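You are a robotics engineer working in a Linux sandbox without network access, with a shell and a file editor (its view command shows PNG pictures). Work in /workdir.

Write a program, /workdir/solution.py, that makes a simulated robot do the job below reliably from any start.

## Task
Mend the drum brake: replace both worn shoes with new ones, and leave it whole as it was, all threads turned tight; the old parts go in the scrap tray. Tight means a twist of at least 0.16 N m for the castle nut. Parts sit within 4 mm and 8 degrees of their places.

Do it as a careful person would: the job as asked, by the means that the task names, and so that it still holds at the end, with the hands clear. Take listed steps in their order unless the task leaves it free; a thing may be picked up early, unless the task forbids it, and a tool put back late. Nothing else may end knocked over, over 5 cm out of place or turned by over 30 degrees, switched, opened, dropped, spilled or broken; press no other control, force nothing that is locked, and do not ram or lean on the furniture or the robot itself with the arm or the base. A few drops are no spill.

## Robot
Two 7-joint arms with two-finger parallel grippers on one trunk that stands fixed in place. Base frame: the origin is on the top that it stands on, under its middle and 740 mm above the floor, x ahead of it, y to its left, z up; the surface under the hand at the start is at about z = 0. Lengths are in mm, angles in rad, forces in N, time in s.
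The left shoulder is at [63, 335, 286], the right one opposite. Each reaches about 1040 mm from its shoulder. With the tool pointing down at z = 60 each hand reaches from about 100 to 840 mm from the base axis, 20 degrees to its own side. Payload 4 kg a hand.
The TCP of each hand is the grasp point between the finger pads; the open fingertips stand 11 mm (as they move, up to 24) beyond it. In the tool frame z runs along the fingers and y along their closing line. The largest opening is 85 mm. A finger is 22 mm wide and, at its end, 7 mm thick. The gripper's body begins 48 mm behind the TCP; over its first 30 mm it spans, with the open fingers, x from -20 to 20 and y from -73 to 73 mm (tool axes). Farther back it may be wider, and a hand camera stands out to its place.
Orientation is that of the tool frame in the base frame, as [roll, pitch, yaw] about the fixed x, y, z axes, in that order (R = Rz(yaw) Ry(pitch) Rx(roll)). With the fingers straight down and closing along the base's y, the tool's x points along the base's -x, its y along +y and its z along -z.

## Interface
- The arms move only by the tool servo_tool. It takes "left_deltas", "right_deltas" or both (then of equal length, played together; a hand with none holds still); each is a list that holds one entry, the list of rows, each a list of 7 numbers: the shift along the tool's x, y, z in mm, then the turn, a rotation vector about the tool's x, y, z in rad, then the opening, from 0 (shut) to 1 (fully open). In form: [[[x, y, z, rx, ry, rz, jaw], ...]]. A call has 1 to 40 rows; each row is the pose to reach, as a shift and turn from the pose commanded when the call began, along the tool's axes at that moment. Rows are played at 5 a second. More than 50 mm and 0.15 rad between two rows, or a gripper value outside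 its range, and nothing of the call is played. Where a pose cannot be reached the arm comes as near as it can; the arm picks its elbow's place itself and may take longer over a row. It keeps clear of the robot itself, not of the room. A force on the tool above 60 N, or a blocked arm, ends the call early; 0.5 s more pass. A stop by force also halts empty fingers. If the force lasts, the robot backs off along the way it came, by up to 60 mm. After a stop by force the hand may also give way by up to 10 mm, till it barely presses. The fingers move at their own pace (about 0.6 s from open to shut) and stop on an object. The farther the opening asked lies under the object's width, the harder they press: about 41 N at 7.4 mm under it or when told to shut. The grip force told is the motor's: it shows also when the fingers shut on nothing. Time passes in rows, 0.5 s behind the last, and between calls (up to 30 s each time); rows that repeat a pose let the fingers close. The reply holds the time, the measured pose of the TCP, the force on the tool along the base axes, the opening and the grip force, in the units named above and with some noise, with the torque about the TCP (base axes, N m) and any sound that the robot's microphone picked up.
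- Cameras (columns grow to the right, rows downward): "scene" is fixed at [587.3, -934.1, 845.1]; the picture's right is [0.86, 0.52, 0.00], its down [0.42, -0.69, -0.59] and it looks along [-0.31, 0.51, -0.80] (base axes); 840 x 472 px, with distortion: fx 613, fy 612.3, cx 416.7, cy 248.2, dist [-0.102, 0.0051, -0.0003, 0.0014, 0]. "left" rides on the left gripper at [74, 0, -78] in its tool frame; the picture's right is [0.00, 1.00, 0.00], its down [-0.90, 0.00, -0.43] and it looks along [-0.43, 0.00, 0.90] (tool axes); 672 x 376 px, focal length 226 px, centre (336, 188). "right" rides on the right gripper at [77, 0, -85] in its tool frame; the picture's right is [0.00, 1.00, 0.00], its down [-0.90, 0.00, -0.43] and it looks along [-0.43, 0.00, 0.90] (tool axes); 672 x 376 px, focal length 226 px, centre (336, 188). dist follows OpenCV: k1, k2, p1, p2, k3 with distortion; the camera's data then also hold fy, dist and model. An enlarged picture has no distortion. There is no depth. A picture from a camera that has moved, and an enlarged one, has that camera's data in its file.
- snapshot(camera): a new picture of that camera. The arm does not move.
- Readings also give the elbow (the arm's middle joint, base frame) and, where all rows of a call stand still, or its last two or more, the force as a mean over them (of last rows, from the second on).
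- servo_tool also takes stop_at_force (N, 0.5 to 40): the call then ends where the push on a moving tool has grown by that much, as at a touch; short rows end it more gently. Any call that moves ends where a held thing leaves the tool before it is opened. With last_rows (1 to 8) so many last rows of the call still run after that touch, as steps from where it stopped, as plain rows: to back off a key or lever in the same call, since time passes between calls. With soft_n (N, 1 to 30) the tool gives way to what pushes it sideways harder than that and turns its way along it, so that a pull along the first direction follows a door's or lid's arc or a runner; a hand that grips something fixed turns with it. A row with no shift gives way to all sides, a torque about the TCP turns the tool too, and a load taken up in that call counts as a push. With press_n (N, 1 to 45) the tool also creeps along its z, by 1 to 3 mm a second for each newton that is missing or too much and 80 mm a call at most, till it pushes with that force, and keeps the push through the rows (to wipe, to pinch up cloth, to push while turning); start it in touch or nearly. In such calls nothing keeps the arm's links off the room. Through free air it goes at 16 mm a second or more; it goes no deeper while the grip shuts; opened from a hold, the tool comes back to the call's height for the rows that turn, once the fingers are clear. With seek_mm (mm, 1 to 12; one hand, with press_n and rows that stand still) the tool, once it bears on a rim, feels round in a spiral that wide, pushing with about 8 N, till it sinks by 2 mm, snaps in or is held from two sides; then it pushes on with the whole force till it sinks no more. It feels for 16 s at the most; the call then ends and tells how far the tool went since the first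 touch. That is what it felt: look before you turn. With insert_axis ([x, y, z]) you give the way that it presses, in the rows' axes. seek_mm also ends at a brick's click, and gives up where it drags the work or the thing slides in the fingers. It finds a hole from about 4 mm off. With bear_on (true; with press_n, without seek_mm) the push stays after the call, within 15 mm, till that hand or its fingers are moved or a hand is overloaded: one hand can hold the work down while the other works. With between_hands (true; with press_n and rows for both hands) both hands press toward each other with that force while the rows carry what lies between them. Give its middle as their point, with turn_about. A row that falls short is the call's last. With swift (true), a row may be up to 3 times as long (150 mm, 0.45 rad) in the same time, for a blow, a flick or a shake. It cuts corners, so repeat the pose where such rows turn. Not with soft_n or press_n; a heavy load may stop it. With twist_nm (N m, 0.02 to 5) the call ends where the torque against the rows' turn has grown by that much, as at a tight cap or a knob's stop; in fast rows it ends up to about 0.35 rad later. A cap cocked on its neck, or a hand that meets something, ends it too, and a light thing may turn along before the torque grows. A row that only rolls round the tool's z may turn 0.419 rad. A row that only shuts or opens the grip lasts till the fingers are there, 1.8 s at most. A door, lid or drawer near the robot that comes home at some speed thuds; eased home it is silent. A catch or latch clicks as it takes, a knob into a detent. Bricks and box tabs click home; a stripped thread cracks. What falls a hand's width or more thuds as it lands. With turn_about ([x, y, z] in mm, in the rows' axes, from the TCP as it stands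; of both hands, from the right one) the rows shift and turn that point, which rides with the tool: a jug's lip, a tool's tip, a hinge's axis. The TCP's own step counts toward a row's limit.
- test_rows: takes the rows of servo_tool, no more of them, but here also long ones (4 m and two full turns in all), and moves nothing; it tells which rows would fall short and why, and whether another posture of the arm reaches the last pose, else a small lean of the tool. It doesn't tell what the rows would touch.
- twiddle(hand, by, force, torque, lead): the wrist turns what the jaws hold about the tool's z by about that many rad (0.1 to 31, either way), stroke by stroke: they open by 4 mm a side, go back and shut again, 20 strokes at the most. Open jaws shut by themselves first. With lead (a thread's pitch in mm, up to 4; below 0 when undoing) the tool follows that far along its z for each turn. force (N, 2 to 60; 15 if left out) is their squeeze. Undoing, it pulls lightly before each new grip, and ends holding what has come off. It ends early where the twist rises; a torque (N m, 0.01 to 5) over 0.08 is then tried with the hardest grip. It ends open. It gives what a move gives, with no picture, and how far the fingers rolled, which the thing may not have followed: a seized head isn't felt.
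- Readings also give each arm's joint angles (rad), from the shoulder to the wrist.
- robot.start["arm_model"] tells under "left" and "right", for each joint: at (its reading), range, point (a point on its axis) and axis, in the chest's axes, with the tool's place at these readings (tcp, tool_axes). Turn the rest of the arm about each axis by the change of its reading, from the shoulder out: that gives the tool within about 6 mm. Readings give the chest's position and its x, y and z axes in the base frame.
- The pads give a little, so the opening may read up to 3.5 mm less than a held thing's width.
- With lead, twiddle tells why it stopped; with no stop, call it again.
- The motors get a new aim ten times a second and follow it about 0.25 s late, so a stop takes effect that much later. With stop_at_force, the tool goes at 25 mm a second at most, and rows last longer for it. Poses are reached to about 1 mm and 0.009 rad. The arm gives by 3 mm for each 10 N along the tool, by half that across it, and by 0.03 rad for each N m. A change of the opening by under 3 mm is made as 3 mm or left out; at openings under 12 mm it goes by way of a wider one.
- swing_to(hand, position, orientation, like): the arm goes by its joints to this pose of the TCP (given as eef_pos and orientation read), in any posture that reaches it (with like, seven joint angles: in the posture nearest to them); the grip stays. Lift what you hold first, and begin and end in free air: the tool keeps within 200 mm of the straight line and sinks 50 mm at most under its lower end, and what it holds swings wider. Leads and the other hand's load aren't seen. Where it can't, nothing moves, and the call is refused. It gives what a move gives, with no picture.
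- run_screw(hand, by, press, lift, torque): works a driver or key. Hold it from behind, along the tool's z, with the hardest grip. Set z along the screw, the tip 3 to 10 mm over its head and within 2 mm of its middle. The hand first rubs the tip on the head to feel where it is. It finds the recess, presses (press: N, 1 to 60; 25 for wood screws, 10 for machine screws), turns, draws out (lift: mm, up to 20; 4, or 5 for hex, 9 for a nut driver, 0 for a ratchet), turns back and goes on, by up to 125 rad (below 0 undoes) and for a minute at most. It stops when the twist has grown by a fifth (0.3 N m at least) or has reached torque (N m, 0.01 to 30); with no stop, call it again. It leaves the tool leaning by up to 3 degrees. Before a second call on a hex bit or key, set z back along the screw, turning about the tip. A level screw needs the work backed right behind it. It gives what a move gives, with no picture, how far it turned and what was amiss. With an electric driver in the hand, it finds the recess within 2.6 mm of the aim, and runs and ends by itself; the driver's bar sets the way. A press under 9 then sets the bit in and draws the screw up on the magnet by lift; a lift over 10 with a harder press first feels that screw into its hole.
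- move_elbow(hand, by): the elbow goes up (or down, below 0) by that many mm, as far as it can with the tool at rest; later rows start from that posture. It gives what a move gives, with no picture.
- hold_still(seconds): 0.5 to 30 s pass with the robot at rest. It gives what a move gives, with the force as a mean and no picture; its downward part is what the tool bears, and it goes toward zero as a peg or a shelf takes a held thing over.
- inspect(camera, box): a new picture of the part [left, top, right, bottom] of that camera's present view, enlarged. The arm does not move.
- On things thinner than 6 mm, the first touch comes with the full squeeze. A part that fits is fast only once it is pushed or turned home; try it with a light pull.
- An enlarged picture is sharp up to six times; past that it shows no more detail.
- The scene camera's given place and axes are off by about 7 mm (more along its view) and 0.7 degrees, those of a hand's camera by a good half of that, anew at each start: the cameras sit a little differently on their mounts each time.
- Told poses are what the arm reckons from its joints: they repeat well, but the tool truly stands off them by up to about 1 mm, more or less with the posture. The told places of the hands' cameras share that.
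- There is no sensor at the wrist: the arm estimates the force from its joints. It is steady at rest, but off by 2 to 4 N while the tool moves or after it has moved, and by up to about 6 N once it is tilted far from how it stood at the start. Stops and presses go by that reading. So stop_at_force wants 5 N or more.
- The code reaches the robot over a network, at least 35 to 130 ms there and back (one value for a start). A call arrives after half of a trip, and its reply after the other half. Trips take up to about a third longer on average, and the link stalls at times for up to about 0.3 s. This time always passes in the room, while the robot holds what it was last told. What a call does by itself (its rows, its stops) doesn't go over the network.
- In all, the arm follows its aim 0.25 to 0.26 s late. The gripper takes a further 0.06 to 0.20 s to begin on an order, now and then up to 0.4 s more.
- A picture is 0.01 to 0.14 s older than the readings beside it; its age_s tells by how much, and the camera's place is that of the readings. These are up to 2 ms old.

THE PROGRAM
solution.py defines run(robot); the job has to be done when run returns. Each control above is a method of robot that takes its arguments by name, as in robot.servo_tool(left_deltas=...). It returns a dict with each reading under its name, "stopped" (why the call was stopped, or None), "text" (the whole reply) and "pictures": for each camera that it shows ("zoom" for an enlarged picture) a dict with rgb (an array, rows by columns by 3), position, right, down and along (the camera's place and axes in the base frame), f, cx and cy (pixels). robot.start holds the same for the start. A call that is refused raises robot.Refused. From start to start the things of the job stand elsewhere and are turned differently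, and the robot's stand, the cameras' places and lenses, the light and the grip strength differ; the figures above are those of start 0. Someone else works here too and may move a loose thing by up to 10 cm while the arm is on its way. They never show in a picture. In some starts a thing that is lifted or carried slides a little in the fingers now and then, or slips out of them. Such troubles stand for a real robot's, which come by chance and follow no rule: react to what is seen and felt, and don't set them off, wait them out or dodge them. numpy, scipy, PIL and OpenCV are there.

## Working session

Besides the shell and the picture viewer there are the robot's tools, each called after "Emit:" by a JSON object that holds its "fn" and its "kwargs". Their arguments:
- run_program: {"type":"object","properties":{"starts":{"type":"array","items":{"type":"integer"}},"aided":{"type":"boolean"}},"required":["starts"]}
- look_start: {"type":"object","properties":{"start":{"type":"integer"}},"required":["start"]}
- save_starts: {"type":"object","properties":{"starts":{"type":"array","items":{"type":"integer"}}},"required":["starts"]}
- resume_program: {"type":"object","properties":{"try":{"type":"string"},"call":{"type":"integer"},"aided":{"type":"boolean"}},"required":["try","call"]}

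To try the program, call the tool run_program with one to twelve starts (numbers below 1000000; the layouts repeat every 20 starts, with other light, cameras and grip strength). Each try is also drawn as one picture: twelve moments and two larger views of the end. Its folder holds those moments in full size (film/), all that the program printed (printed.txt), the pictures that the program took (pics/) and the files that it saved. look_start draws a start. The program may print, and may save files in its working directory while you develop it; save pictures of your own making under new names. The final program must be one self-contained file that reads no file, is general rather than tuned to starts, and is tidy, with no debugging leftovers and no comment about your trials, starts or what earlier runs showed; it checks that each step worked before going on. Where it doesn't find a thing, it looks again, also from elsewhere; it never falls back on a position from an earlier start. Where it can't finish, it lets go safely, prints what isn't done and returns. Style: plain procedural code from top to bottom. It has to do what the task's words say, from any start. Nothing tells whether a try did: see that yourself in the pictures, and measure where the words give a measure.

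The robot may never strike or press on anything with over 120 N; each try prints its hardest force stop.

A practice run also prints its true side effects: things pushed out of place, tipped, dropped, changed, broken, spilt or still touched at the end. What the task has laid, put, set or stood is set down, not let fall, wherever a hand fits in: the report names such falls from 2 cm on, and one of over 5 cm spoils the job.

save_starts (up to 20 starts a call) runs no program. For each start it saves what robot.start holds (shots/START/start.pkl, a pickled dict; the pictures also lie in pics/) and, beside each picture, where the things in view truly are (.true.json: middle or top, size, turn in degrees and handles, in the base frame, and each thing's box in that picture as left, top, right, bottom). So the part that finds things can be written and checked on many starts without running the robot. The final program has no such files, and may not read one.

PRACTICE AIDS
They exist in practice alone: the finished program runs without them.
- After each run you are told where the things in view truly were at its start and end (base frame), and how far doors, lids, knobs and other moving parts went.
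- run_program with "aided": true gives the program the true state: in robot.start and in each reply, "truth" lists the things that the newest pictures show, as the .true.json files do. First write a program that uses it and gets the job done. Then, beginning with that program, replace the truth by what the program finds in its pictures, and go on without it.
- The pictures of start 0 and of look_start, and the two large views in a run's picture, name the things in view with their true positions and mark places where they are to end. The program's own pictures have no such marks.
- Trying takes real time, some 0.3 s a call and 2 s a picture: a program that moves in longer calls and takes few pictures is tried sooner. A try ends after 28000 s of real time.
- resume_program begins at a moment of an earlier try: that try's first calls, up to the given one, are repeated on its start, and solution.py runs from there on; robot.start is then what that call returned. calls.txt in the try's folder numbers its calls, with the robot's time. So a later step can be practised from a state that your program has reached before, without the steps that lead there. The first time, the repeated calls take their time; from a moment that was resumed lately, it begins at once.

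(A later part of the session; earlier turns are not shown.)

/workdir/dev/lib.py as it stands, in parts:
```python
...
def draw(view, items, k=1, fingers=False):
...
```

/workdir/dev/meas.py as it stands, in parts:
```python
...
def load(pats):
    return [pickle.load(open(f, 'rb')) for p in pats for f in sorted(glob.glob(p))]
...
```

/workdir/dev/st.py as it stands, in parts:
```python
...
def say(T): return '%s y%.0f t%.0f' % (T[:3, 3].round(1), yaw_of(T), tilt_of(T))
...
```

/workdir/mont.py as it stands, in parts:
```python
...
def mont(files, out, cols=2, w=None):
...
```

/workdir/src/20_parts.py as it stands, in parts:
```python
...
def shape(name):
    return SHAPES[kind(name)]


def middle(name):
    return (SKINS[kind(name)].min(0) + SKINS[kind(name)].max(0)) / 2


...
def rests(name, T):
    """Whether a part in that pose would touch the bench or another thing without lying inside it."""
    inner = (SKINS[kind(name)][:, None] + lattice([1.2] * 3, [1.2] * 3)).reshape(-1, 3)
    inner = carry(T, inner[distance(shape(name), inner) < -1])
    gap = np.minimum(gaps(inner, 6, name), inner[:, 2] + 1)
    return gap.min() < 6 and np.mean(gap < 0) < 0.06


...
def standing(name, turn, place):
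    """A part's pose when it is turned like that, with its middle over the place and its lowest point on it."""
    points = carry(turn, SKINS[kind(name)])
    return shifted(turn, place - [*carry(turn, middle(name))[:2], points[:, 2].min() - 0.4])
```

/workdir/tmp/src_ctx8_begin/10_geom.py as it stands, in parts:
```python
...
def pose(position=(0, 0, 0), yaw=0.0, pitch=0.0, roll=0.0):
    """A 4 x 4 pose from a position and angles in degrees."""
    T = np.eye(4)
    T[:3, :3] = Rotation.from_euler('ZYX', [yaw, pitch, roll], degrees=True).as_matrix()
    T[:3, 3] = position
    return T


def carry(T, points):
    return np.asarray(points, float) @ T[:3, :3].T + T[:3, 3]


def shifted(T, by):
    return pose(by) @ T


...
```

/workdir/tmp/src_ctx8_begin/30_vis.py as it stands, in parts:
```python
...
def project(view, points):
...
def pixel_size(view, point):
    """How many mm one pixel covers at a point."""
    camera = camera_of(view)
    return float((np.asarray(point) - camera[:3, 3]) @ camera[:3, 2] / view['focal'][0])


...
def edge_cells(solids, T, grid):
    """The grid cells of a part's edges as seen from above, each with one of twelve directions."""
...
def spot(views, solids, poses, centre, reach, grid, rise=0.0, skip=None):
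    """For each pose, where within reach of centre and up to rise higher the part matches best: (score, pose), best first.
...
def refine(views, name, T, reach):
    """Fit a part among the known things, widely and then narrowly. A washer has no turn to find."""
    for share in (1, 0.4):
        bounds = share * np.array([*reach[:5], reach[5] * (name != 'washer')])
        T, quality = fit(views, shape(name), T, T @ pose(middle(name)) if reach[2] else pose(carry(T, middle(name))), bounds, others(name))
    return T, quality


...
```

```bash
cd /workdir && cat src/60_handle.py src/70_job.py
```

```text
# ---------------------------------------------------------------- taking and putting

STAND_BACK = pose((0, 0, -60))
VIEWPOINT = pose((-30, 0, -75))
THREAD = 11.0


def holding():
    """Whether the part is still between the fingers. One that has left them is thought to lie under the hand."""
    if STATE['held'] and STATE['width'] < 5:
        WORLD[STATE['held']], STATE['held'], STATE['slipped'] = held_pose(), None, True
    return STATE['held'] is not None


def let_go(robot, opening):
    """Open the fingers and draw them back."""
    if STATE['held']:
        WORLD[STATE['held']], STATE['held'] = held_pose(), None
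    set_jaw(robot, opening)
    go(robot, STATE['aim'] @ STAND_BACK, 8)


def creep(robot, T, force, slack):
    """Feel towards a pose until the hand is within slack of it, or bears twice at one place. Tells whether it got there."""
    for _ in range(4):
        before = STATE['tool'][:3, 3]
        stopped = go(robot, T, 3, stop_at_force=force)
        left = np.linalg.norm(STATE['tool'][:3, 3] - T[:3, 3])
        if not stopped or left < slack or np.linalg.norm(STATE['tool'][:3, 3] - before) < 2:
            break
    return left < slack + 1


def on_spindle(T):
    return np.linalg.norm(carry(np.linalg.inv(WORLD['brake']), T[:3, 3])[:2]) < 3 and tilt_of(T) < 8


def turn_nut(robot, by, torque):
    """Turn the nut with the wrist until the robot tells why it stopped."""
    for _ in range(5):
        reply = note(robot.twiddle(hand='right', by=by, force=25, lead=math.copysign(1.5, by), torque=torque))
        STATE['aim'] = STATE['tool']
        if 'off its thread' in reply['text'] or 'twist' in (reply['stopped'] or ''):
            break
    return reply['stopped'] or ''


def take(robot, name, grip):
    """Grip a part and lift it clear; the nut is unscrewed first. Tells whether it is in the hand."""
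    at = WORLD[name] @ grip['pose']
    if not go(robot, at @ STAND_BACK, 8, stop_at_force=15) and creep(robot, at, 7, 1.5):
        if name == 'nut' and on_spindle(WORLD[name]):
            STATE['tight'] = False
            turn_nut(robot, -31, 1.0)
        if abs(set_jaw(robot, 0) - grip['width']) < 4:
            STATE['held'], STATE['grip'] = name, grip['held']
            del WORLD[name]
            if creep(robot, raised(STATE['aim'], headroom(STATE['aim'])), 15, 5) or not holding():
                return holding()
            creep(robot, at, 7, 1.5)
    let_go(robot, grip['opening'])
    return False


def check_grip(robot):
    """Look how the part sits between the fingers, where it may have slid or swung."""
    name, T = STATE['held'], held_pose()
    view = look(robot, carry(T, SKINS[kind(name)]), 8)
    pads, spin, roll = STATE['tool'] @ pose((0, 0, 20)), name != 'washer', 0.0
    if kind(name) == 'spring':
        roll = best_of((roll, fit([view], SPRING, T @ pose(roll=roll), T, (3, 1, 0, 0, 0, 0))[1]) for roll in range(-48, 49, 6))[0]
    flat, flat_quality = fit([view], shape(name), T @ pose(roll=roll), pose(pads[:3, 3]), (2.5, 2.5, 0, 0, 0, 3 * spin))
    swung, _ = fit([view], shape(name), flat, pads, (6, 0, 6, 0, 10, 0))
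    free, quality = fit([view], shape(name), swung, pads, (1.5, 1.5, 1.5, 2, 2, 2 * spin))
    T, quality = best_of([(flat, flat_quality), (free, quality - 0.06)])
    if quality > 0.4:
        STATE['grip'] = np.linalg.inv(T @ pose(roll=-roll)) @ STATE['tool']


def bring(robot, goal, force):
    """Carry the held part over a pose and lower it until it bears. Gives how far above the pose that is."""
    stopped = visit(robot, goal @ STATE['grip'])
    if not holding() or stopped:
        return np.inf
    check_grip(robot)
    go(robot, raised(goal, held_pose()[2, 3] - goal[2, 3]) @ STATE['grip'], 10)
    creep(robot, raised(goal, -3) @ STATE['grip'], force, 4.5)
    return held_pose()[2, 3] - goal[2, 3] if holding() else np.inf


def seat(robot, grip, goal):
    """Feel the held part into its seat and leave it there; the nut is turned tight."""
    name = STATE['held']
    for side in (0, 0, 1, 2, 3, 4):
        if holding() and bring(robot, shifted(goal, unit(90 * side) * (side > 0)), 10) < 4:
            if name == 'nut':
                STATE['tight'] = 'twist' in turn_nut(robot, 31, 0.3)
                goal = pose(STATE['homes']['nut'][:3, 3], yaw_of(held_pose()))
            let_go(robot, grip['opening'])
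            WORLD[name] = levelled(goal)


def set_down(robot, grip, goal, goals):
    """Set the held part down on the goal, or on another if there is none or something is in the way; at the last, just where it is."""
    name, height = STATE['held'], np.inf
    for _ in range(3):
        if holding() and height >= 8 and goals:
            goal = (plan(name, goals, [dict(grip, held=STATE['grip'])]) or goals[0])[1] if goal is None else goal
            height, tried = bring(robot, goal, 6), goal
            goal, goals = None, [(cost, T) for cost, T in goals if math.dist(carry(T, middle(name)), carry(tried, middle(name))) > 35]
    if holding():
        if height >= 8:
            creep(robot, raised(STATE['aim'], -carry(held_pose(), SKINS[kind(name)])[:, 2].min()), 6, 1.5)
        let_go(robot, grip['opening'])
        if height < 8:
            WORLD[name] = tried


def choose(name, goals, fitted):
    """A grip, a pose to take the part to, and whether that is one of the goals or only on the way to a better grip."""
    usual = [grip for grip in GRIPS[kind(name)] if not grip['makeshift']]
    direct = plan(name, goals, usual) or (None if fitted else plan(name, goals, GRIPS[kind(name)]))
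    choice = direct or regrip_plan(name, goals)
    return choice and (*choice, bool(direct))


def transfer(robot, name, goals, fitted, sure):
    """One try at taking a part to a goal. Unless sure, it must be seen first. Tells whether there was a grip to try."""
    choice = choose(name, goals(), fitted)
    if not choice:
        return False
    grip, goal, direct = choice
    STATE['jaw'] = grip['opening']
    stopped = visit(robot, WORLD[name] @ grip['pose'] @ VIEWPOINT)
    if not glance(robot, name) and not sure:
        return True
    if stopped or not take(robot, name, grip):
        grip['cost'] += 2
    elif direct and fitted:
        seat(robot, grip, goal)
        goal = direct = None
    elif 'worn' in name and in_tray(goal) and not visit(robot, goal @ STATE['grip']) and not glance(robot, 'tray'):
        search_tray(robot)
        goal = None
    if holding():
        set_down(robot, grip, goal, goals() if direct else bench_goals(name))
    return True


def in_the_way(name):
    """The fewest loose parts without which the hand could grip a part: light ones rather than heavy, and a shoe only with its springs."""
    def gap(a, b):
        return distance(shape(b), carry(np.linalg.inv(WORLD[b]) @ WORLD[a], SKINS[kind(a)])).min()

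    near = [other for part in ('spring', 'washer', 'nut', 'shoe', 'drum') for other, T in WORLD.items()
            if other != name and kind(other) == part and gap(name, other) < 70 and not (other in STACK and on_spindle(T))]
    for chosen in [*itertools.combinations(near, 1), *itertools.combinations(near, 2), near]:
        removed = {other: WORLD.pop(other) for other in chosen}
        free = takeable(name, GRIPS[kind(name)])
        WORLD.update(removed)
        if free:
            return [spring for spring in SPRINGS if spring in WORLD and spring != name and spring not in chosen
                    and any(kind(other) == 'shoe' and gap(spring, other) < 3 for other in chosen)] + list(chosen)
    return []


def drag_plan(name):
    """A tool pose with the shut fingers on a part, and a level shift that slides the part into the open."""
    T, fingers = WORLD[name], dict(width=0, opening=0)
    points = carry(T, SKINS[kind(name)])
    touches = [upright(top, twist) @ pose(pitch=lean) @ pose((0, 0, -tip_reach(0)))
               for top in points[points[:, 2] > points[:, 2].max() - 0.6] for twist in range(-135, 136, 45) for lean in (0, -15, 15)]
    touches = sorted((U for U in touches if np.isfinite(strain(U, 0)) and np.isfinite(tightness(U, fingers, (name, name)))),
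                     key=lambda U: strain(U, 0) + np.linalg.norm((U[:3, 3] - points.mean(0))[:2]) / 10)
    shifts = [30 * unit(heading) for heading in range(0, 360, 30)]
    for shift in sorted(shifts, key=lambda shift: -gaps(points + shift, 30, name).mean()):
        way_free = min(room(points + share * shift + 2 * UP, name) for share in (0.25, 0.5, 0.75, 1)) > 0.5
        touch = next((U for U in touches if np.isfinite(tightness(shifted(U, shift), fingers, (name, name)))), None)
        if way_free and touch is not None and rests(name, shifted(T, shift)):
            return touch, shift
    return None


def drag(robot, name, touch, shift):
    """Press lightly on a part and slide it along."""
    STATE['jaw'] = 0.0
    if not visit(robot, touch) and creep(robot, raised(touch, -2), 15, 3):
        go(robot, shifted(STATE['aim'], shift), 3, stop_at_force=15)
        WORLD[name] = shifted(WORLD[name], (STATE['tool'] - touch)[:3, 3] * [1, 1, 0])
    let_go(robot, 0)


def make_way(robot, name):
    """Move aside a loose part that keeps the hand from another; from fixed things, drag that one away."""
    for other in in_the_way(name):
        find(robot, other)
        if transfer(robot, other, lambda: tray_goals(other) if 'worn' in other else bench_goals(other), False, True):
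            return find(robot, other)
    choice = drag_plan(name)
    if not choice:
        raise Stuck(f'there is no way to grip the {name}')
    drag(robot, name, *choice)


def move(robot, name, goals, arrived, fitted=False):
    """Bring a part to one of the poses that goals() gives, until a look shows that it has arrived."""
    tries = 0
    while not arrived(WORLD[name]):
        if tries == 14:
            raise Stuck(f'the {name} could not be brought to its place')
        if not transfer(robot, name, goals, fitted, tries > 0) and tries > 0:
            make_way(robot, name)
        find(robot, name)
        tries += 1


# ---------------------------------------------------------------- the job

WORN_SHOES = ('first worn shoe', 'second worn shoe')
NEW_SHOES = ('first new shoe', 'second new shoe')
SPRINGS = ('first spring', 'second spring')
STEPS = ('take off the nut, the washer and the drum', 'unhook the springs', 'lay the worn shoes in the scrap tray',
         'fit the new shoes, the springs and the drum', 'put back the washer', 'turn the nut tight')


def park(robot, name):
    """Lay a part on free bench."""
    move(robot, name, lambda: bench_goals(name), lambda T: tilt_of(T) < 6 and lies_free(name, T))


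def scrap(robot, name):
    """Lay a worn shoe in the scrap tray."""
    move(robot, name, lambda: tray_goals(name), in_tray)


def seats(name):
    """The poses in which a part sits in the brake. A spring has them only while both new shoes sit."""
    if name not in SPRINGS:
        return [STATE['homes'][name]]
    if not all(map(sits, NEW_SHOES)):
        return []
    side = 1 if name == SPRINGS[0] else -1
    a, b = (carry(WORLD[shoe], (33.2, 30.2 * side * k, 21)) for shoe, k in zip(NEW_SHOES, (1, -1)))
    yaw = math.degrees(math.atan2(*(side * (a - b))[1::-1]))
    return [pose((a + b) / 2, yaw + turn, 0, roll) for roll in (0, -9, 9, -12, 12, -15, 15) for turn in (0, 180)]


def sits(name):
    return any(apart(name, WORLD[name], T) < (2 if kind(name) == 'shoe' else 3) for T in seats(name))


def refit(robot, name, give_up=lambda: False):
    """Put a part on its seat."""
    move(robot, name, lambda: [(tilt_of(T) / 5, T) for T in seats(name)],
         lambda _: sits(name) or not seats(name) or give_up(), True)


def rebuild(robot):
    """Fit the new shoes and the springs, and when a last look shows all four in their places, the drum.

    A drum that slips may knock them off, so they are then looked at again.
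    """
    for _ in range(6):
        park(robot, 'drum')
        for name in NEW_SHOES:
            if not sits(name):
                for spring in SPRINGS:
                    park(robot, spring)
                refit(robot, name)
        find(robot, NEW_SHOES[0])
        for name in SPRINGS:
            refit(robot, name)
        for name in SPRINGS + NEW_SHOES:
            find(robot, name)
        if all(map(sits, NEW_SHOES + SPRINGS)):
            STATE['slipped'] = False
            refit(robot, 'drum', lambda: STATE['slipped'])
            if sits('drum'):
                return
    raise Stuck('the new shoes, the springs and the drum do not stay in their places')


def mend(robot):
    """Do the steps in their order, and count each when a look has shown it done."""
    survey(robot)
    homes = STATE['homes'] = {name: WORLD[name] for name in STACK}
    WORLD.update(inner_parts(WORLD['brake']))
    STATE['kept place'] = next((place for _, place in free_places('drum', 1)), None)
    for name in ('nut', 'washer', 'drum'):
        park(robot, name)
    STATE['kept place'] = None
    STATE['steps done'] += 1

    look_inside(robot)
    homes.update({new: WORLD[worn] for new, worn in zip(NEW_SHOES, WORN_SHOES)})
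    for name in SPRINGS:
        park(robot, name)
    STATE['steps done'] += 1

    for name in WORN_SHOES:
        scrap(robot, name)
    STATE['steps done'] += 1

    rebuild(robot)
    STATE['steps done'] += 1

    refit(robot, 'washer')
    STATE['steps done'] += 1

    move(robot, 'nut', lambda: [(0, raised(homes['nut'], THREAD))],
         lambda T: STATE['tight'] and np.linalg.norm(T[:3, 3] - homes['nut'][:3, 3]) < 3, True)
    for name in WORN_SHOES:
        scrap(robot, name)
    STATE['steps done'] += 1


def withdraw(robot):
    """Set down whatever the hand holds, and lift it clear."""
    if holding():
        width = round(STATE['width'])
        grip = dict(pose=STATE['grip'], held=STATE['grip'], width=width, opening=width + 8, cost=0)
        set_down(robot, grip, None, bench_goals(STATE['held']))
    rise_to(robot, 250)


def run(robot):
    WORLD.clear()
    STATE.update({'hand mount': np.eye(4), 'held': None, 'jaw': 85.0, 'tight': False, 'kept place': None, 'steps done': 0})
    note(robot.start)
    STATE['aim'] = STATE['tool']
    try:
        mend(robot)
        print('The brake is mended.')
    except Exception as trouble:
        print(f'Stopped: {trouble}. Not done: {"; ".join(STEPS[STATE["steps done"]:])}.')
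    withdraw(robot)
```

```bash
cd /workdir && for f in dev/lib.py dev/st.py dev/hb.py dev/h6.py dev/h5.py dev/hv.py dev/trace.py dev/drop.py dev/ed.py dev/sv.py dev/brief.sh dev/y3.py; do echo "### $f"; cat $f; done
```

```text
### dev/lib.py
# loads the source pieces for offline work
import math, functools, glob, pickle, sys, time, numpy as np, cv2
from scipy.spatial.transform import Rotation
from scipy.ndimage import maximum_filter1d
np.set_printoptions(suppress=True, linewidth=220)
for _f in sorted(glob.glob('/workdir/src/*.py')):
    exec(compile(open(_f).read(), _f, 'exec'))
STATE['hand mount'] = np.eye(4); STATE['held'] = None
from pk import mont
def oldview(f):
    p = pickle.load(open(f, 'rb')); T = np.eye(4); T[:3, :3] = p['R']; T[:3, 3] = p['p']
    return make_view(p, T, p['w'])
def draw(view, items, k=1, fingers=False):
    im = cv2.resize(view['rgb'][..., ::-1], None, fx=k, fy=k, interpolation=cv2.INTER_CUBIC).copy()
    for n, (solids, T) in enumerate(items):
        l = trace(view, solids, T, [it for m, it in enumerate(items) if m != n], gap=max(0.4, 5 * pixel_size(view, T[:3, 3]) / k))
        for u in project(view, carry(T, l['points'])):
            cv2.circle(im, tuple(((u + 0.5) * k * 16 - 8).astype(int)), 12, (255, 0, 255), -1, cv2.LINE_AA, 4)
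    if fingers:
        cs, _ = cv2.findContours(cv2.resize(finger_mask(view), None, fx=k, fy=k), cv2.RETR_LIST, cv2.CHAIN_APPROX_NONE); cv2.drawContours(im, cs, -1, (0, 255, 255), 1)
    return im
def newview(f):
    return pickle.load(open(f, 'rb'))
def views(run):
    return {int(f.split('/')[-1][1:3]): newview(f) for f in sorted(glob.glob(f'/workdir/runs/{run}*/v*.pkl'))}
import json
def truth(n):
    T = {}
    for c in ('scene', 'right', 'left'):
        for t in json.load(open(f'/workdir/shots/{n}/pics/000_{c}.true.json'))['things']:
            T[(t['name'], str(t.get('centre', t.get('top'))))] = t
    return list(T.values())
def true_of(n, name):
    return [t for t in truth(n) if name in t['name']]
SET = [0, 2, 4, 5, 6, 7, 11, 14, 16, 17, 18, 19]
### dev/st.py
# helpers: load a saved state
from sv import *
def say(T): return '%s y%.0f t%.0f' % (T[:3, 3].round(1), yaw_of(T), tilt_of(T))
def saved(run, call=None):
    files=sorted(glob.glob('/workdir/runs/%s*/s[0-9]*.pkl'%run), key=lambda f:int(f.split('/')[-1][1:-4]))
    f=[f for f in files if call is None or int(f.split('/')[-1][1:-4])<=call][-1]
    W,St=pickle.load(open(f,'rb')); WORLD.clear(); WORLD.update(W); STATE.update(St)
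    STATE['map']=ground_grid(St['first world']['brake'][:3,3],480,MAP_GRID); STATE.setdefault('kept place',None)
def culprits(T, opening, skip=None, lim=1.5):
    H=hand_skin(opening); pts=carry(T,H); out=[]
    for n in WORLD:
        if n==skip: continue
        d=distance(shape(n),carry(np.linalg.inv(WORLD[n]),pts))
        if d.min()<lim: out.append((n,round(d.min(),1),H[d.argmin()].round(0).tolist()))
    return out
### dev/hb.py
# offline hunt benchmark helpers
from sv import *
def say(T): return '%s y%.0f t%.0f' % (T[:3, 3].round(1), yaw_of(T), tilt_of(T))
def cases(pattern='*', what=''):
    for f in sorted(glob.glob('/workdir/runs/%s/h[0-9]*.pkl' % pattern)):
        h = pickle.load(open(f, 'rb')); h['run'] = f.split('/')[3]
        if what in h['name'] and h['truth'] and 'first' in h: yield h
def setup(h):
    V = [load(h['run'], h['first'] + i) for i in range(4)]; WORLD.clear(); WORLD.update(h['world']); return V
def hunt_poses(name):
    return [standing(name, pose(yaw=yaw, pitch=tilt) @ pose(yaw=spin), np.zeros(3))
            for tilt in range(0, GREATEST_TILT[kind(name)] + 1, 15)
            for yaw in np.linspace(0, 360, max(1, round(24 * unit(tilt)[1])), endpoint=False)
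            for spin in range(0, PERIOD[kind(name)], 15 if tilt % 180 else 5)]
### dev/h6.py
from hb import *
import os
if len(sys.argv)>3: exec(open(sys.argv[3]).read(), hunt.__globals__)
seen=set()
for h in cases(sys.argv[1],sys.argv[2]):
    c=np.array(h['truth']['centre']); key=(h['run'],h['name'],tuple((c/40).round()))
    if key in seen or np.abs(c-h['centre'])[:2].max()>105: continue
    seen.add(key); V=setup(h); name=h['name']; centre=h['centre']*[1,1,0]; t0=time.time(); g=hunt.__globals__; out={}
    known = np.vstack([carry(T, SKINS[kind(other)]) for other, T in WORLD.items() if other not in (name, 'arm', 'leaflet')])
    top=known[np.linalg.norm((known - centre)[:, :2], axis=1) < HUNT_REACH + girth(name),2].max(initial=0)
    fm=g['fit_matches']
    def spy(views,name,matches,*a):
        out['m']=matches; out['f']=fm(views,name,matches,*a); return out['f']
    g['fit_matches']=spy; P=g['likely_places'](V,name,centre,top); g['fit_matches']=fm
    d=lambda T: np.linalg.norm(carry(T,middle(name))-c)
    extra=''
    if out: extra='spot true %.2f false %.2f; fit true %.2f false %.2f'%(max([s for s,T in out['m'] if d(T)<10]+[0]),max([s for s,T in out['m'] if d(T)>20]+[0]),max([s for T,s in out['f'] if d(T)<10]+[0]),max([s for T,s in out['f'] if d(T)>20]+[0]))
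    print(h['run'],h['first'],name,'t',h['truth']['tilt'],'%.0fs'%(time.time()-t0),'places',[round(np.linalg.norm(p-c)) for p in P],extra,flush=True)
### dev/h5.py
from hb import *
if __name__ == '__main__':
  for h in cases(sys.argv[1],sys.argv[2]):
    if h['result'] is not False: continue
    V=[load(h['run'],h['last']+1+i) for i in range(4)]; WORLD.clear(); WORLD.update(h['world']); name=h['name']; c=np.array(h['truth']['centre'])
    t0=time.time(); T,q=identify(V,name,c+[3,-2,3])
    print(h['run'],h['first'],name,'true',h['truth']['tilt'],h['truth']['yaw'],'%.0fs'%(time.time()-t0),say(T),'q%.2f'%q,(carry(T,middle(name))-c).round(1),flush=True)
### dev/hv.py
# montage of the four hunt views with the true centre marked
from sv import *
run,k=sys.argv[1],int(sys.argv[2]); h=pickle.load(open(glob.glob('/workdir/runs/%s*/h%03d.pkl'%(run,k))[0],'rb'))
ims=[]
for i in range(4):
    v=load(run,k+i); im=v['rgb'][...,::-1].copy(); u=project(v,np.array(h['truth']['centre']))
    cv2.circle(im,tuple(u.astype(int)),32,(255,0,255),1); ims.append(im); print(pixel_size(v,h['truth']['centre']),v['focal'])
mont(ims,'tmp/%s.png'%(sys.argv[3] if len(sys.argv)>3 else 'a'),2)
### dev/trace.py


# ---- debugging wrappers (development only)
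import pickle, time, copy
np.set_printoptions(suppress=True, linewidth=220)
S = {'n': 0, 'calls': 0, 'truth': []}
def say(T):
    return 'None' if T is None else '%s y%.1f t%.1f' % (T[:3, 3].round(1), yaw_of(T), tilt_of(T))
def tr(name):
    T = WORLD[name] if name in WORLD else held_pose(); c = carry(T, middle(name))
    L = [t for t in S['truth'] if kind(name) in t['name'] and 'centre' in t and 'plate' not in t['name']]
    if not L: return ''
    t = min(L, key=lambda t: np.linalg.norm(c - t['centre']))
    return ' TRUE d%s y%s t%s' % ((c - t['centre']).round(1), t['yaw'], t.get('tilt'))
def log(*a): print('%3d %4.0f' % (S['calls'], S.get('clock', 0)), *a, flush=True)
def wrapfn(name, after):
    f = globals()[name]
    def g(*a, **k):
        S['q'] = [] if name in ('glance', 'check_grip', 'look_inside') else S.get('q', []); t0 = time.process_time()
        r = f(*a, **k); S['dt'] = time.process_time() - t0; after(r, *a, **k); return r
    globals()[name] = g
def qs(): return 'q ' + ' '.join('%.2f' % q for q in S['q'][-4:]) + ' v%d' % S['n']
wrapfn('fit', lambda r, *a, **k: S['q'].append(r[1]))
def _look(v, *a, **k):
    S['n'] += 1
    pickle.dump(dict(v, world=dict(WORLD), mount=STATE['hand mount'], held=STATE.get('held'), grip=STATE.get('grip'), truth=S['truth']), open('v%03d.pkl' % S['n'], 'wb'))
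wrapfn('look', _look)
wrapfn('glance', lambda r, robot, name: log('  glance', name, bool(r), say(WORLD[name]), qs(), tr(name)))
def _cg(r, robot):
    D = np.linalg.inv(S['G0'] @ pose((0, 0, 20))) @ STATE['grip'] @ pose((0, 0, 20))
    log('  grip', D[:3, 3].round(1), Rotation.from_matrix(D[:3, :3]).as_rotvec(degrees=True).round(1), qs(), 'w', STATE['width'], tr(STATE['held']))
wrapfn('check_grip', _cg)
def _take(r, robot, name, grip): S['G0'] = STATE.get('grip'); log('  take', name, r, 'w', STATE['width'], 'z %.0f' % STATE['tool'][2, 3])
wrapfn('take', _take)
wrapfn('bring', lambda r, *a: log('  bring %.1f' % r, 'F', STATE['force']))
def _plan(r, name, goals, choice):
    if name not in WORLD: return log('replan', r and say(r[1]))
    if r is None: return log('plan', name, 'NONE', len(goals), '%.0fs' % S['dt'])
    g, goal = r; A, B = WORLD[name] @ g['pose'], goal @ g['held']
    log('plan', name, 'to', say(goal), 'G', g['pose'][:3, 3].round(0), g['pose'][:3, 2].round(2), 'mk' * g['makeshift'], 'post', np.round(posture(A)), np.round(posture(B)), 'tight %.1f %.1f' % (tightness(A, g, (name, None)), tightness(B, g, (name, name))), '%.0fs' % S['dt'])
wrapfn('plan', _plan)
wrapfn('calibrate', lambda r, *a: log('calibrate %.2f' % r, say(WORLD['brake']), STATE['hand mount'][:3, 3].round(1)))
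wrapfn('survey', lambda r, *a: log('survey', *[n + ' ' + say(WORLD[n]) for n in WORLD if 'new' in n or n == 'tray']))
wrapfn('look_inside', lambda r, *a: log('inside', qs(), *[(np.linalg.inv(T) @ WORLD[n])[:2, 3].round(1).tolist() + [round(yaw_of(np.linalg.inv(T) @ WORLD[n]), 1)] for n, T in inner_parts(WORLD['brake']).items()]))
wrapfn('fit_matches', lambda r, views, name, *a: log('    fits', *['%s %.2f |' % (say(T), q) for T, q in r[:3]]) if 'map' in STATE else None)
wrapfn('likely_places', lambda r, *a: log('    places', np.round(r).tolist(), '%.0fs' % S['dt']))
wrapfn('identify', lambda r, views, name, place: log('    identify', say(r[0]), 'q %.2f' % r[1], 'v%d' % (S['n'] - 3), '%.0fs' % S['dt']))
wrapfn('hunt', lambda r, robot, name, c: log('  HUNT', name, c.round(0), r, say(WORLD[name]), qs()[-22:], '%.0fs' % S['dt'], tr(name)))
wrapfn('changed_places', lambda r, *a: log('  changed', np.round(r)[:, :2].tolist()))
_move = move
def move(robot, name, *a, **k):
    pickle.dump((dict(WORLD), {k: v.astype(np.float32) if k in ('inland', 'heights') else v for k, v in STATE.items() if k not in ('map', 'first views')}), open('s%03d.pkl' % S['calls'], 'wb'))
    return _move(robot, name, *a, **k)
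def hook(robot):
    for name in ('servo_tool', 'twiddle', 'inspect', 'snapshot', 'hold_still', 'move_elbow', 'swing_to', 'test_rows'):
        def wrapcall(f, name):
            def g(*a, **k):
                r = f(*a, **k); S['calls'] += 1; S['clock'] = r.get('clock', S.get('clock', 0))
                if r.get('pictures'): S['truth'] = r.get('truth', [])
                extra = [l for l in r['text'].split('\n') if not l.startswith(('left_', 'right_', 'clock', 'chest', 'right joints', 'left joints', 'stopped', 'truth', 'stops so far'))] if not r.get('pictures') else []
                if name == 'twiddle': log('    twiddle', k['by'], r['right_eef_pos'], 'w', r['right_width'], 'M', r['right_moment'], r['stopped'], extra)
                elif extra or (r['stopped'] and 'force on the tool changed' not in r['stopped']): log('    !', (r['stopped'] or '')[:90], str(extra)[:200], r.get('right_eef_pos'))
                if 'right_elbow' in r and (r['right_elbow'][2] < 520 or abs(wrap(STATE['wrist roll'] - posture(STATE['tool'])[1])) > 80) and S['calls'] > S.get('warned', 0) + 8:
                    S['warned'] = S['calls']; log('    elbow', r['right_elbow'], np.degrees(r['right_joint angles']).round(0))
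                return r
            return g
        setattr(robot, name, wrapcall(getattr(robot, name), name))
_run = run
def run(robot):
    hook(robot); _run(robot)
import builtins
_LOG = open('log.txt', 'w')
def log(*a): builtins.print('%3d %4.0f' % (S['calls'], S.get('clock', 0)), *a, file=_LOG, flush=True)
wrapfn('in_the_way', lambda r, name: log('  in the way of', name, r))
wrapfn('drag', lambda r, robot, name, touch, shift: log('  DRAG', name, shift.round(0), say(WORLD[name]), STATE['force']))
wrapfn('examine', lambda r, robot, name, place: log('  examine', name, r, tr(name)))
_mend = mend
def mend(robot):
    import traceback
    try: _mend(robot)
    except Exception: log('TROUBLE', traceback.format_exc()); raise
### dev/drop.py


# ---- drop harness (development only): opens the jaws in mid-carry, and repairs wrong hunts from the truth
import random
D = {'p': 0.7, 'seed': 1, 'done': set(), 'plan': None, 'path': 0.0, 'for': None}
_play = play
def play(robot, path, **options):
    name = STATE['held']
    if not name or STATE['jaw'] > 0:
        D['for'] = None
        return _play(robot, path, **options)
    if 'rng' not in D: D['rng'] = random.Random(int(abs(WORLD['brake'][0, 3]) * 1e4) + D.get('seed', 0))
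    rng, centre = D['rng'], WORLD['brake'][:3, 3]
    if D['for'] != name:
        inside = np.linalg.norm((carry(held_pose(), middle(name)) - centre)[:2]) < 70 and held_pose()[2, 3] > 40
        key = (name, STATE['steps done'] >= 3)
        D.update({'for': name, 'path': 0.0, 'plan': None})
        if key not in D['done'] and inside != key[1]:
            D['done'].add(key)
            if rng.random() < D['p']: D['plan'] = ('after', rng.uniform(30, 170)) if inside else ('within', rng.uniform(10, 170))
    if D['plan']:
        last = STATE['aim']
        for k, T in enumerate(path):
            D['path'] += np.linalg.norm(T[:3, 3] - last[:3, 3]); last = T
            if D['path'] > D['plan'][1] if D['plan'][0] == 'after' else np.linalg.norm((T[:3, 3] - centre)[:2]) < D['plan'][1] and D['path'] > 50:
                first = max(0, k - 8)
                if first and (stopped := _play(robot, path[:first], **options)): return stopped
                rows, width = [], STATE['width']
                for j, U in enumerate(path[first:k + 3] + [path[:k + 3][-1]] * 2):
                    step = np.linalg.inv(STATE['aim']) @ U
                    rows.append([*step[:3, 3].tolist(), *Rotation.from_matrix(step[:3, :3]).as_rotvec().tolist(), (width + 9) / 85 if first + j >= k else 0.0])
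                note(robot.servo_tool(right_deltas=[rows])); STATE['aim'] = STATE['tool']
                log('  DROP', name, D['plan'], say(held_pose()), 'rel', (carry(held_pose(), middle(name)) - centre).round(0)); D['plan'] = None
                _play(robot, [STATE['aim']])
                return 'the held thing left the tool'
    return _play(robot, path, **options)

def true_thing(robot, name):
    key = {'shoe': 'worn' if 'worn' in name else 'new'}.get(kind(name), kind(name))
    L = [t for t in S['truth'] + robot.snapshot(camera='scene').get('truth', []) if key in t['name'] and kind(name) in t['name'] and 'centre' in t and 'plate' not in t['name']]
    twins = [carry(T, middle(o)) for o, T in WORLD.items() if o != name and o.split()[1:] == name.split()[1:] and kind(o) == kind(name)]
    return max(L, key=lambda t: min([np.linalg.norm(c - t['centre']) for c in twins] + [99]), default=None)

_hunt, _look_round = hunt, look_round
def look_round(robot, *a):
    return _look_round(robot, *a)
wrapfn('look', lambda *a, **k: D.setdefault('truths', []).extend(S['truth']))
def hunt(robot, name, centre):
    D['truths'] = []; first = S['n'] + 1; world = dict(WORLD)
    r = _hunt(robot, name, centre); S['truth'] = D['truths']; t = true_thing(robot, name) if name != 'tray' else None
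    pickle.dump(dict(name=name, centre=centre, first=first, last=S['n'], truth=t, world=world, result=r and WORLD[name]), open('h%03d.pkl' % first, 'wb'))
    if not t:
        log('  ** no truth for', name); return r
    tilt = tilt_of(WORLD[name]); off = np.linalg.norm(carry(WORLD[name], middle(name)) - t['centre'])
    inside = np.abs((t['centre'] - centre)[:2]).max() < 105
    good = r and off < 5 and min(abs(tilt - t['tilt']), abs(180 - tilt - t['tilt']) if kind(name) in ('washer', 'spring') else 99) < 12
    log('  ** hunt', name, 'v%d' % first, 'OK' if good else 'WRONG' if r else 'MISSED' if inside else 'outside', t['centre'], t['yaw'], t['tilt'])
    if good or (not r and not inside) or (r and off < 5): return r
    c, size = np.array(t['centre']), girth(name); WORLD[name] = world[name]
    WORLD[name], q = identify(_look_round(robot, c + (65 + size) * UP, 40, c, size + 14), name, c)
    log('  ** repaired', say(WORLD[name]), 'q %.2f' % q, tr(name))
    return True
### dev/ed.py
def sub(f, a, b):
    f='/workdir/src/'+f; s=open(f).read(); assert s.count(a)==1, (f, a[:60], s.count(a)); open(f,'w').write(s.replace(a,b))
def swap(f, start, end, b):
    f='/workdir/src/'+f; s=open(f).read(); i=s.index(start); j=s.index(end,i+1) if end else len(s); open(f,'w').write(s[:i]+b+s[j:])
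### dev/sv.py
from lib import *
def load(run, k):
    v=pickle.load(open(glob.glob('/workdir/runs/%s*/v%03d.pkl'%(run,k))[0],'rb')); WORLD.clear(); WORLD.update(v['world']); STATE['hand mount']=v['mount']; return v
if __name__=='__main__':
    ims=[]
    for k in map(int,sys.argv[3:]):
        v=load(sys.argv[1],k)
        items=[(shape(v['held']),v['tool']@np.linalg.inv(v['grip']))] if v['held'] else []
        im=draw(v,items); cv2.putText(im,'v%d'%k,(4,16),0,0.6,(0,255,255),2); ims.append(im)
    mont(ims,'tmp/a.png',int(sys.argv[2]))
### dev/brief.sh
# sh dev/brief.sh RUN : the unusual lines of each log
for d in /workdir/runs/$1*; do echo "== $(basename $d): $(cut -c1-70 $d/printed.txt | head -1)"; grep -v "glance.*True\|  grip \|plan .* to \|take .* True\|twiddle\|bring -\?[0-3]\.\|fits\|out of reach\|identify\|calibrate\|survey\|inside\|elbow\|places\|examine.*True\|NONE" $d/log.txt | sed 's/ \+/ /g; s/stopped in row [0-9]* (right hand): //; s/; the commanded pose.*\[\]//' | cut -c1-${2:-120} | head -${3:-40}; done
### dev/y3.py
from st import *
def last(run):
    k=max(int(f.split('/')[-1][1:-4]) for f in glob.glob('/workdir/runs/%s*/v[0-9]*.pkl'%run)); saved(run); load(run,k); return k
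if __name__=='__main__':
  for run,name,k in (('028_start121','first spring',0),('028_start124','second spring',0),('028_start139','second spring',0)):
    k=last(run); print(run,k)
    for n,T in WORLD.items(): print('   ',n,say(T))
    t0=time.time(); r=plan(name,bench_goals(name),GRIPS['spring']); print('%.1fs'%(time.time()-t0))
    if r:
        g,goal=r; A=WORLD[name]@g['pose']; print(g['width'],A[:3,2].round(2),say(goal),tightness(A,g,(name,None)),culprits(A,g['opening'],None,3))
```

```bash
cd /workdir && cat > dev/r1.py <<'EOF'
from st import *
run,k=sys.argv[1],int(sys.argv[2]); c=np.array(eval(sys.argv[3]),float)
ims=[]
for i in range(4):
    v=load(run,k+i); u=project(v,c).astype(int); im=v['rgb'][...,::-1]
    im=cv2.copyMakeBorder(im,100,100,100,100,0)[u[1]+20:u[1]+180,u[0]:u[0]+200]
    ims.append(cv2.resize(im,None,fx=3,fy=3,interpolation=cv2.INTER_CUBIC)); print(pixel_size(v,c))
mont(ims,'tmp/a.png',2)
EOF
python3 dev/r1.py 030_start217 27 257,-291,28; grep -n "" runs/030_start217/log.txt | sed -n '55,100p' | cut -c1-230; cat runs/030_start217/printed.txt; ls runs/030_start217 | grep -v "^v\|^s0"
```

```text
1.087072669512078
1.035306136333148
1.056622938283197
0.9584796467829847
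55:163  680   examine first worn shoe False 
56:163  680   HUNT first worn shoe [ 266. -282.   72.] False [ 289.7 -305.2   58.4] y135.7 t0.4 .07 0.07 0.04 0.04 v42 148s 
57:173  735   changed [[281.0, -262.0], [417.0, -622.0], [211.0, -334.0]]
58:181  753     fits [ 287.4 -388.9   47.6] y106.4 t158.9 0.80 | [ 351.8 -342.4   -0. ] y71.7 t104.0 0.78 | [ 320.7 -321.8   69.8] y6.1 t101.2 0.76 |
59:181  753     places [[281.0, -362.0, 23.0], [364.0, -324.0, 29.0], [319.0, -330.0, 35.0]] 40s
60:189  800     fits [ 292.2 -386.3   11.5] y117.5 t2.8 0.36 | [ 291.2 -387.1   30. ] y114.3 t173.6 0.35 | [ 282.5 -388.1   36.9] y96.0 t171.3 0.31 |
61:189  800     identify [ 292.2 -386.3    9. ] y117.5 t2.8 q 0.36 v51 31s
62:189  800   examine first worn shoe False 
63:197  847     fits [ 341.5 -330.6    5.2] y-56.6 t85.7 0.25 | [ 352.7 -319.4   61.9] y-76.6 t105.6 0.21 | [ 343.3 -327.5   -1.5] y-59.8 t82.4 0.20 |
64:197  847     identify [ 341.5 -330.6    8.2] y-56.6 t85.7 q 0.25 v55 46s
65:197  847   examine first worn shoe False 
66:205  894     fits [ 298.5 -365.9   11.7] y65.0 t136.2 0.32 | [ 342.4 -325.7    8.9] y121.5 t84.6 0.26 | [ 305.  -364.9   13.3] y48.8 t132.0 0.26 |
67:205  894     identify [ 298.5 -365.9   11.7] y65.0 t136.2 q 0.32 v59 36s
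68:205  894   examine first worn shoe False 
69:205  894   HUNT first worn shoe [ 281. -262.    5.] False [ 289.7 -305.2   58.4] y135.7 t0.4 .13 0.14 0.12 0.14 v62 154s 
70:213  942     !  ['right hand out of reach, approached as far as the arm can: row 1'] [344.4, -599.3, 211.5]
71:215  946     fits [ 377.  -572.2   64.7] y161.0 t139.4 0.74 | [ 393.  -578.5   -1.4] y-6.6 t106.5 0.67 | [ 303.4 -501.9   35.9] y-68.1 t54.0 0.60 |
72:215  946     places [[361.0, -566.0, 32.0], [416.0, -575.0, 27.0]] 36s
73:223  993     fits [ 371.1 -568.9   67. ] y169.7 t142.0 0.26 | [ 371.8 -565.    65.7] y151.1 t136.8 0.25 | [ 388.9 -574.1   32.6] y177.8 t20.2 0.24 |
74:223  993     identify [ 371.1 -568.9   67. ] y169.7 t142.0 q 0.26 v67 39s
75:223  993   examine first worn shoe False 
76:231 1039     fits [ 458.3 -592.5   25.7] y165.8 t147.2 0.18 | [ 455.3 -588.5   13.1] y171.3 t13.2 0.13 | [ 410.1 -586.1  -13.7] y100.4 t92.3 0.00 |
77:231 1039     identify [ 458.3 -592.5   22.9] y165.8 t147.2 q 0.18 v71 34s
78:231 1039   examine first worn shoe False 
79:231 1039   HUNT first worn shoe [ 417. -622.    5.] False [ 289.7 -305.2   58.4] y135.7 t0.4 .11 0.14 0.09 0.10 v74 109s 
80:237 1083     !  ['right hand out of reach, approached as far as the arm can: row 1'] [194.1, -361.4, 211.7]
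81:241 1092     fits [  87.9 -229.6   20.8] y-16.7 t110.2 0.90 | [ 290.1 -390.5   31. ] y108.0 t165.7 0.88 | [ 108.5 -250.8   27.6] y92.8 t112.5 0.87 |
82:241 1092     places [[117.0, -226.0, 43.0], [277.0, -357.0, 25.0], [177.0, -242.0, 25.0]] 41s
83:250 1141     fits [ 136.1 -244.2   55.9] y162.0 t120.0 0.27 | [ 118.1 -203.7    7.5] y-53.4 t91.3 0.26 | [ 120.4 -215.9   -2.7] y35.2 t75.9 0.22 |
84:250 1141     identify [ 136.1 -244.2   58.9] y162.0 t120.0 q 0.27 v79 40s
85:250 1141   examine first worn shoe False 
86:258 1190     fits [ 289.2 -383.8   29.7] y124.8 t166.8 0.23 | [ 288.5 -378.6    5.9] y113.6 t15.9 0.21 | [ 292.4 -380.1   50.8] y108.3 t168.4 0.18 |
87:258 1190     identify [ 289.2 -383.8   28.4] y124.8 t166.8 q 0.23 v83 31s
88:258 1190   examine first worn shoe False 
89:266 1238     fits [ 167.2 -214.7   -7.1] y-83.8 t38.6 0.16 | [ 220.4 -264.7   18.4] y159.0 t160.0 0.15 | [ 217.4 -269.2   21.3] y152.4 t166.5 0.14 |
90:266 1238     identify [ 167.2 -214.7   -4.1] y-83.8 t38.6 q 0.16 v87 36s
91:266 1238   examine first worn shoe False 
92:266 1238   HUNT first worn shoe [ 211. -334.    5.] False [ 289.7 -305.2   58.4] y135.7 t0.4 .12 0.11 0.06 0.06 v90 149s 
93:274 1286     fits [ 242.6 -415.    64. ] y-84.2 t72.0 0.75 | [ 226.2 -437.9   11.3] y-51.0 t89.4 0.73 | [ 229.6 -440.6    5.7] y165.0 t88.1 0.70 |
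94:274 1286     places [[236.0, -439.0, 38.0], [223.0, -418.0, 42.0], [220.0, -433.0, 39.0]] 45s
95:282 1333     fits [ 272.2 -407.    20.7] y-144.6 t144.2 0.30 | [ 280.1 -413.2   27.7] y-158.4 t148.7 0.28 | [ 265.9 -410.6    8.2] y-140.4 t129.4 0.28 |
96:282 1333     identify [ 272.2 -407.    19.2] y-144.6 t144.2 q 0.30 v95 33s
97:282 1333   examine first worn shoe False 
98:290 1379     fits [ 237.8 -433.1   67.3] y153.7 t103.5 0.26 | [ 238.  -425.4   72.6] y-176.7 t109.5 0.25 | [ 265.3 -411.4   16.9] y-165.9 t132.7 0.24 |
99:290 1379     identify [ 237.8 -433.1   67.3] y153.7 t103.5 q 0.26 v99 39s
100:290 1379   examine first worn shoe False 
Stopped: the first worn shoe was not found. Not done: lay the worn shoes in the scrap tray; fit the new shoes, the springs and the drum; put back the washer; turn the nut tight.
calls.txt
film
film.png
log.txt
pics
printed.txt
s116.pkl
solution.py
```

View /workdir/tmp/a.png

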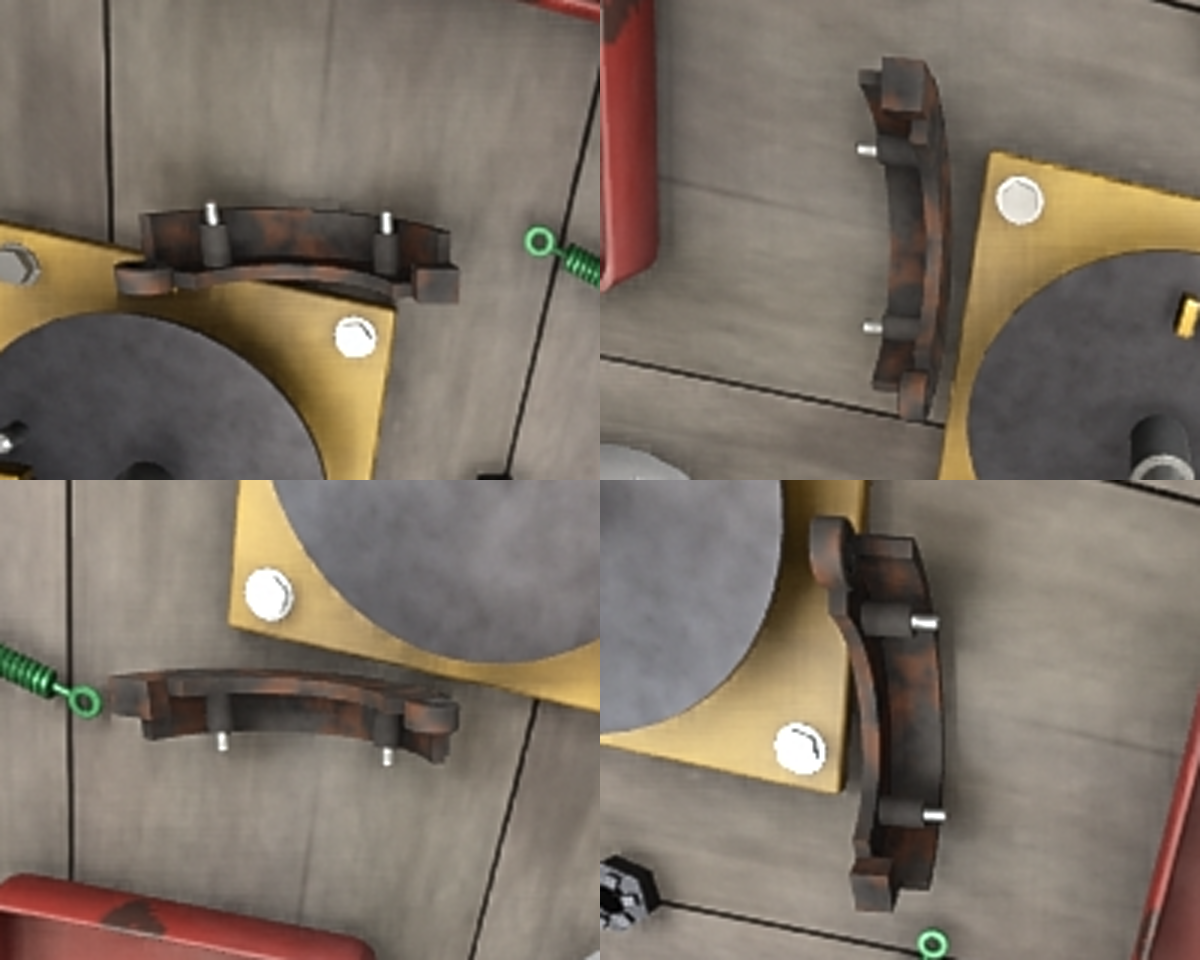

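```bash
cd /workdir && cat > dev/r2.py <<'EOF'
from st import *
run,k=sys.argv[1],int(sys.argv[2]); c=np.array(eval(sys.argv[3]),float); name=sys.argv[4]
V=[load(run,k+i) for i in range(4)]
best=[]
for yaw in range(0,360,10):
    T=standing(name,pose(yaw=yaw,pitch=90),c*[1,1,0])
    T,q=refine(V,name,T,(6,6,3,9,9,9)); best.append((q,T))
best.sort(key=lambda p:-p[0])
for q,T in best[:4]: print('%.2f'%q,say(T),carry(T,middle(name)).round(1),rests(name,T))
T=best[0][1]; np.save('tmp/rocker_%s.npy'%run,T)
ims=[]
for v in V:
    u=project(v,c).astype(int)*3; im=draw(v,[(shape(name),T)],3)
    ims.append(cv2.copyMakeBorder(im,300,300,300,300,0)[u[1]+60:u[1]+540,u[0]:u[0]+600])
mont(ims,'tmp/a.png',2)
P=standing(name,shifted(T,-T[:3,3]),np.zeros(3))
print(len(edge_cells(shape(name),P,3)), len(edge_cells(shape(name),standing(name,pose(),np.zeros(3)),3)))
m=spot(V,shape(name),[P,standing(name,pose(),np.zeros(3))],c,20,3,6,name)
for s,U in m: print('%.2f'%s,say(U))
EOF
python3 dev/r2.py 030_start217 27 257,-291,28 "first worn shoe"
```

```text
0.71 [ 269.8 -296.2   62.7] y-119 t91 [ 256.9 -291.6   29.1] True
0.70 [ 269.7 -296.3   62.7] y-119 t91 [ 256.9 -291.6   29.1] True
0.46 [ 254.9 -280.6   64.7] y-146 t94 [ 260.  -292.7   30.9] True
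0.45 [ 253.5 -274.4   63.9] y-120 t88 [ 259.  -291.6   32.4] True
55 150
0.26 [ 269.9 -295.7   62.7] y-119 t91
0.11 [ 211.4 -281.9    6.4] y0 t0
```

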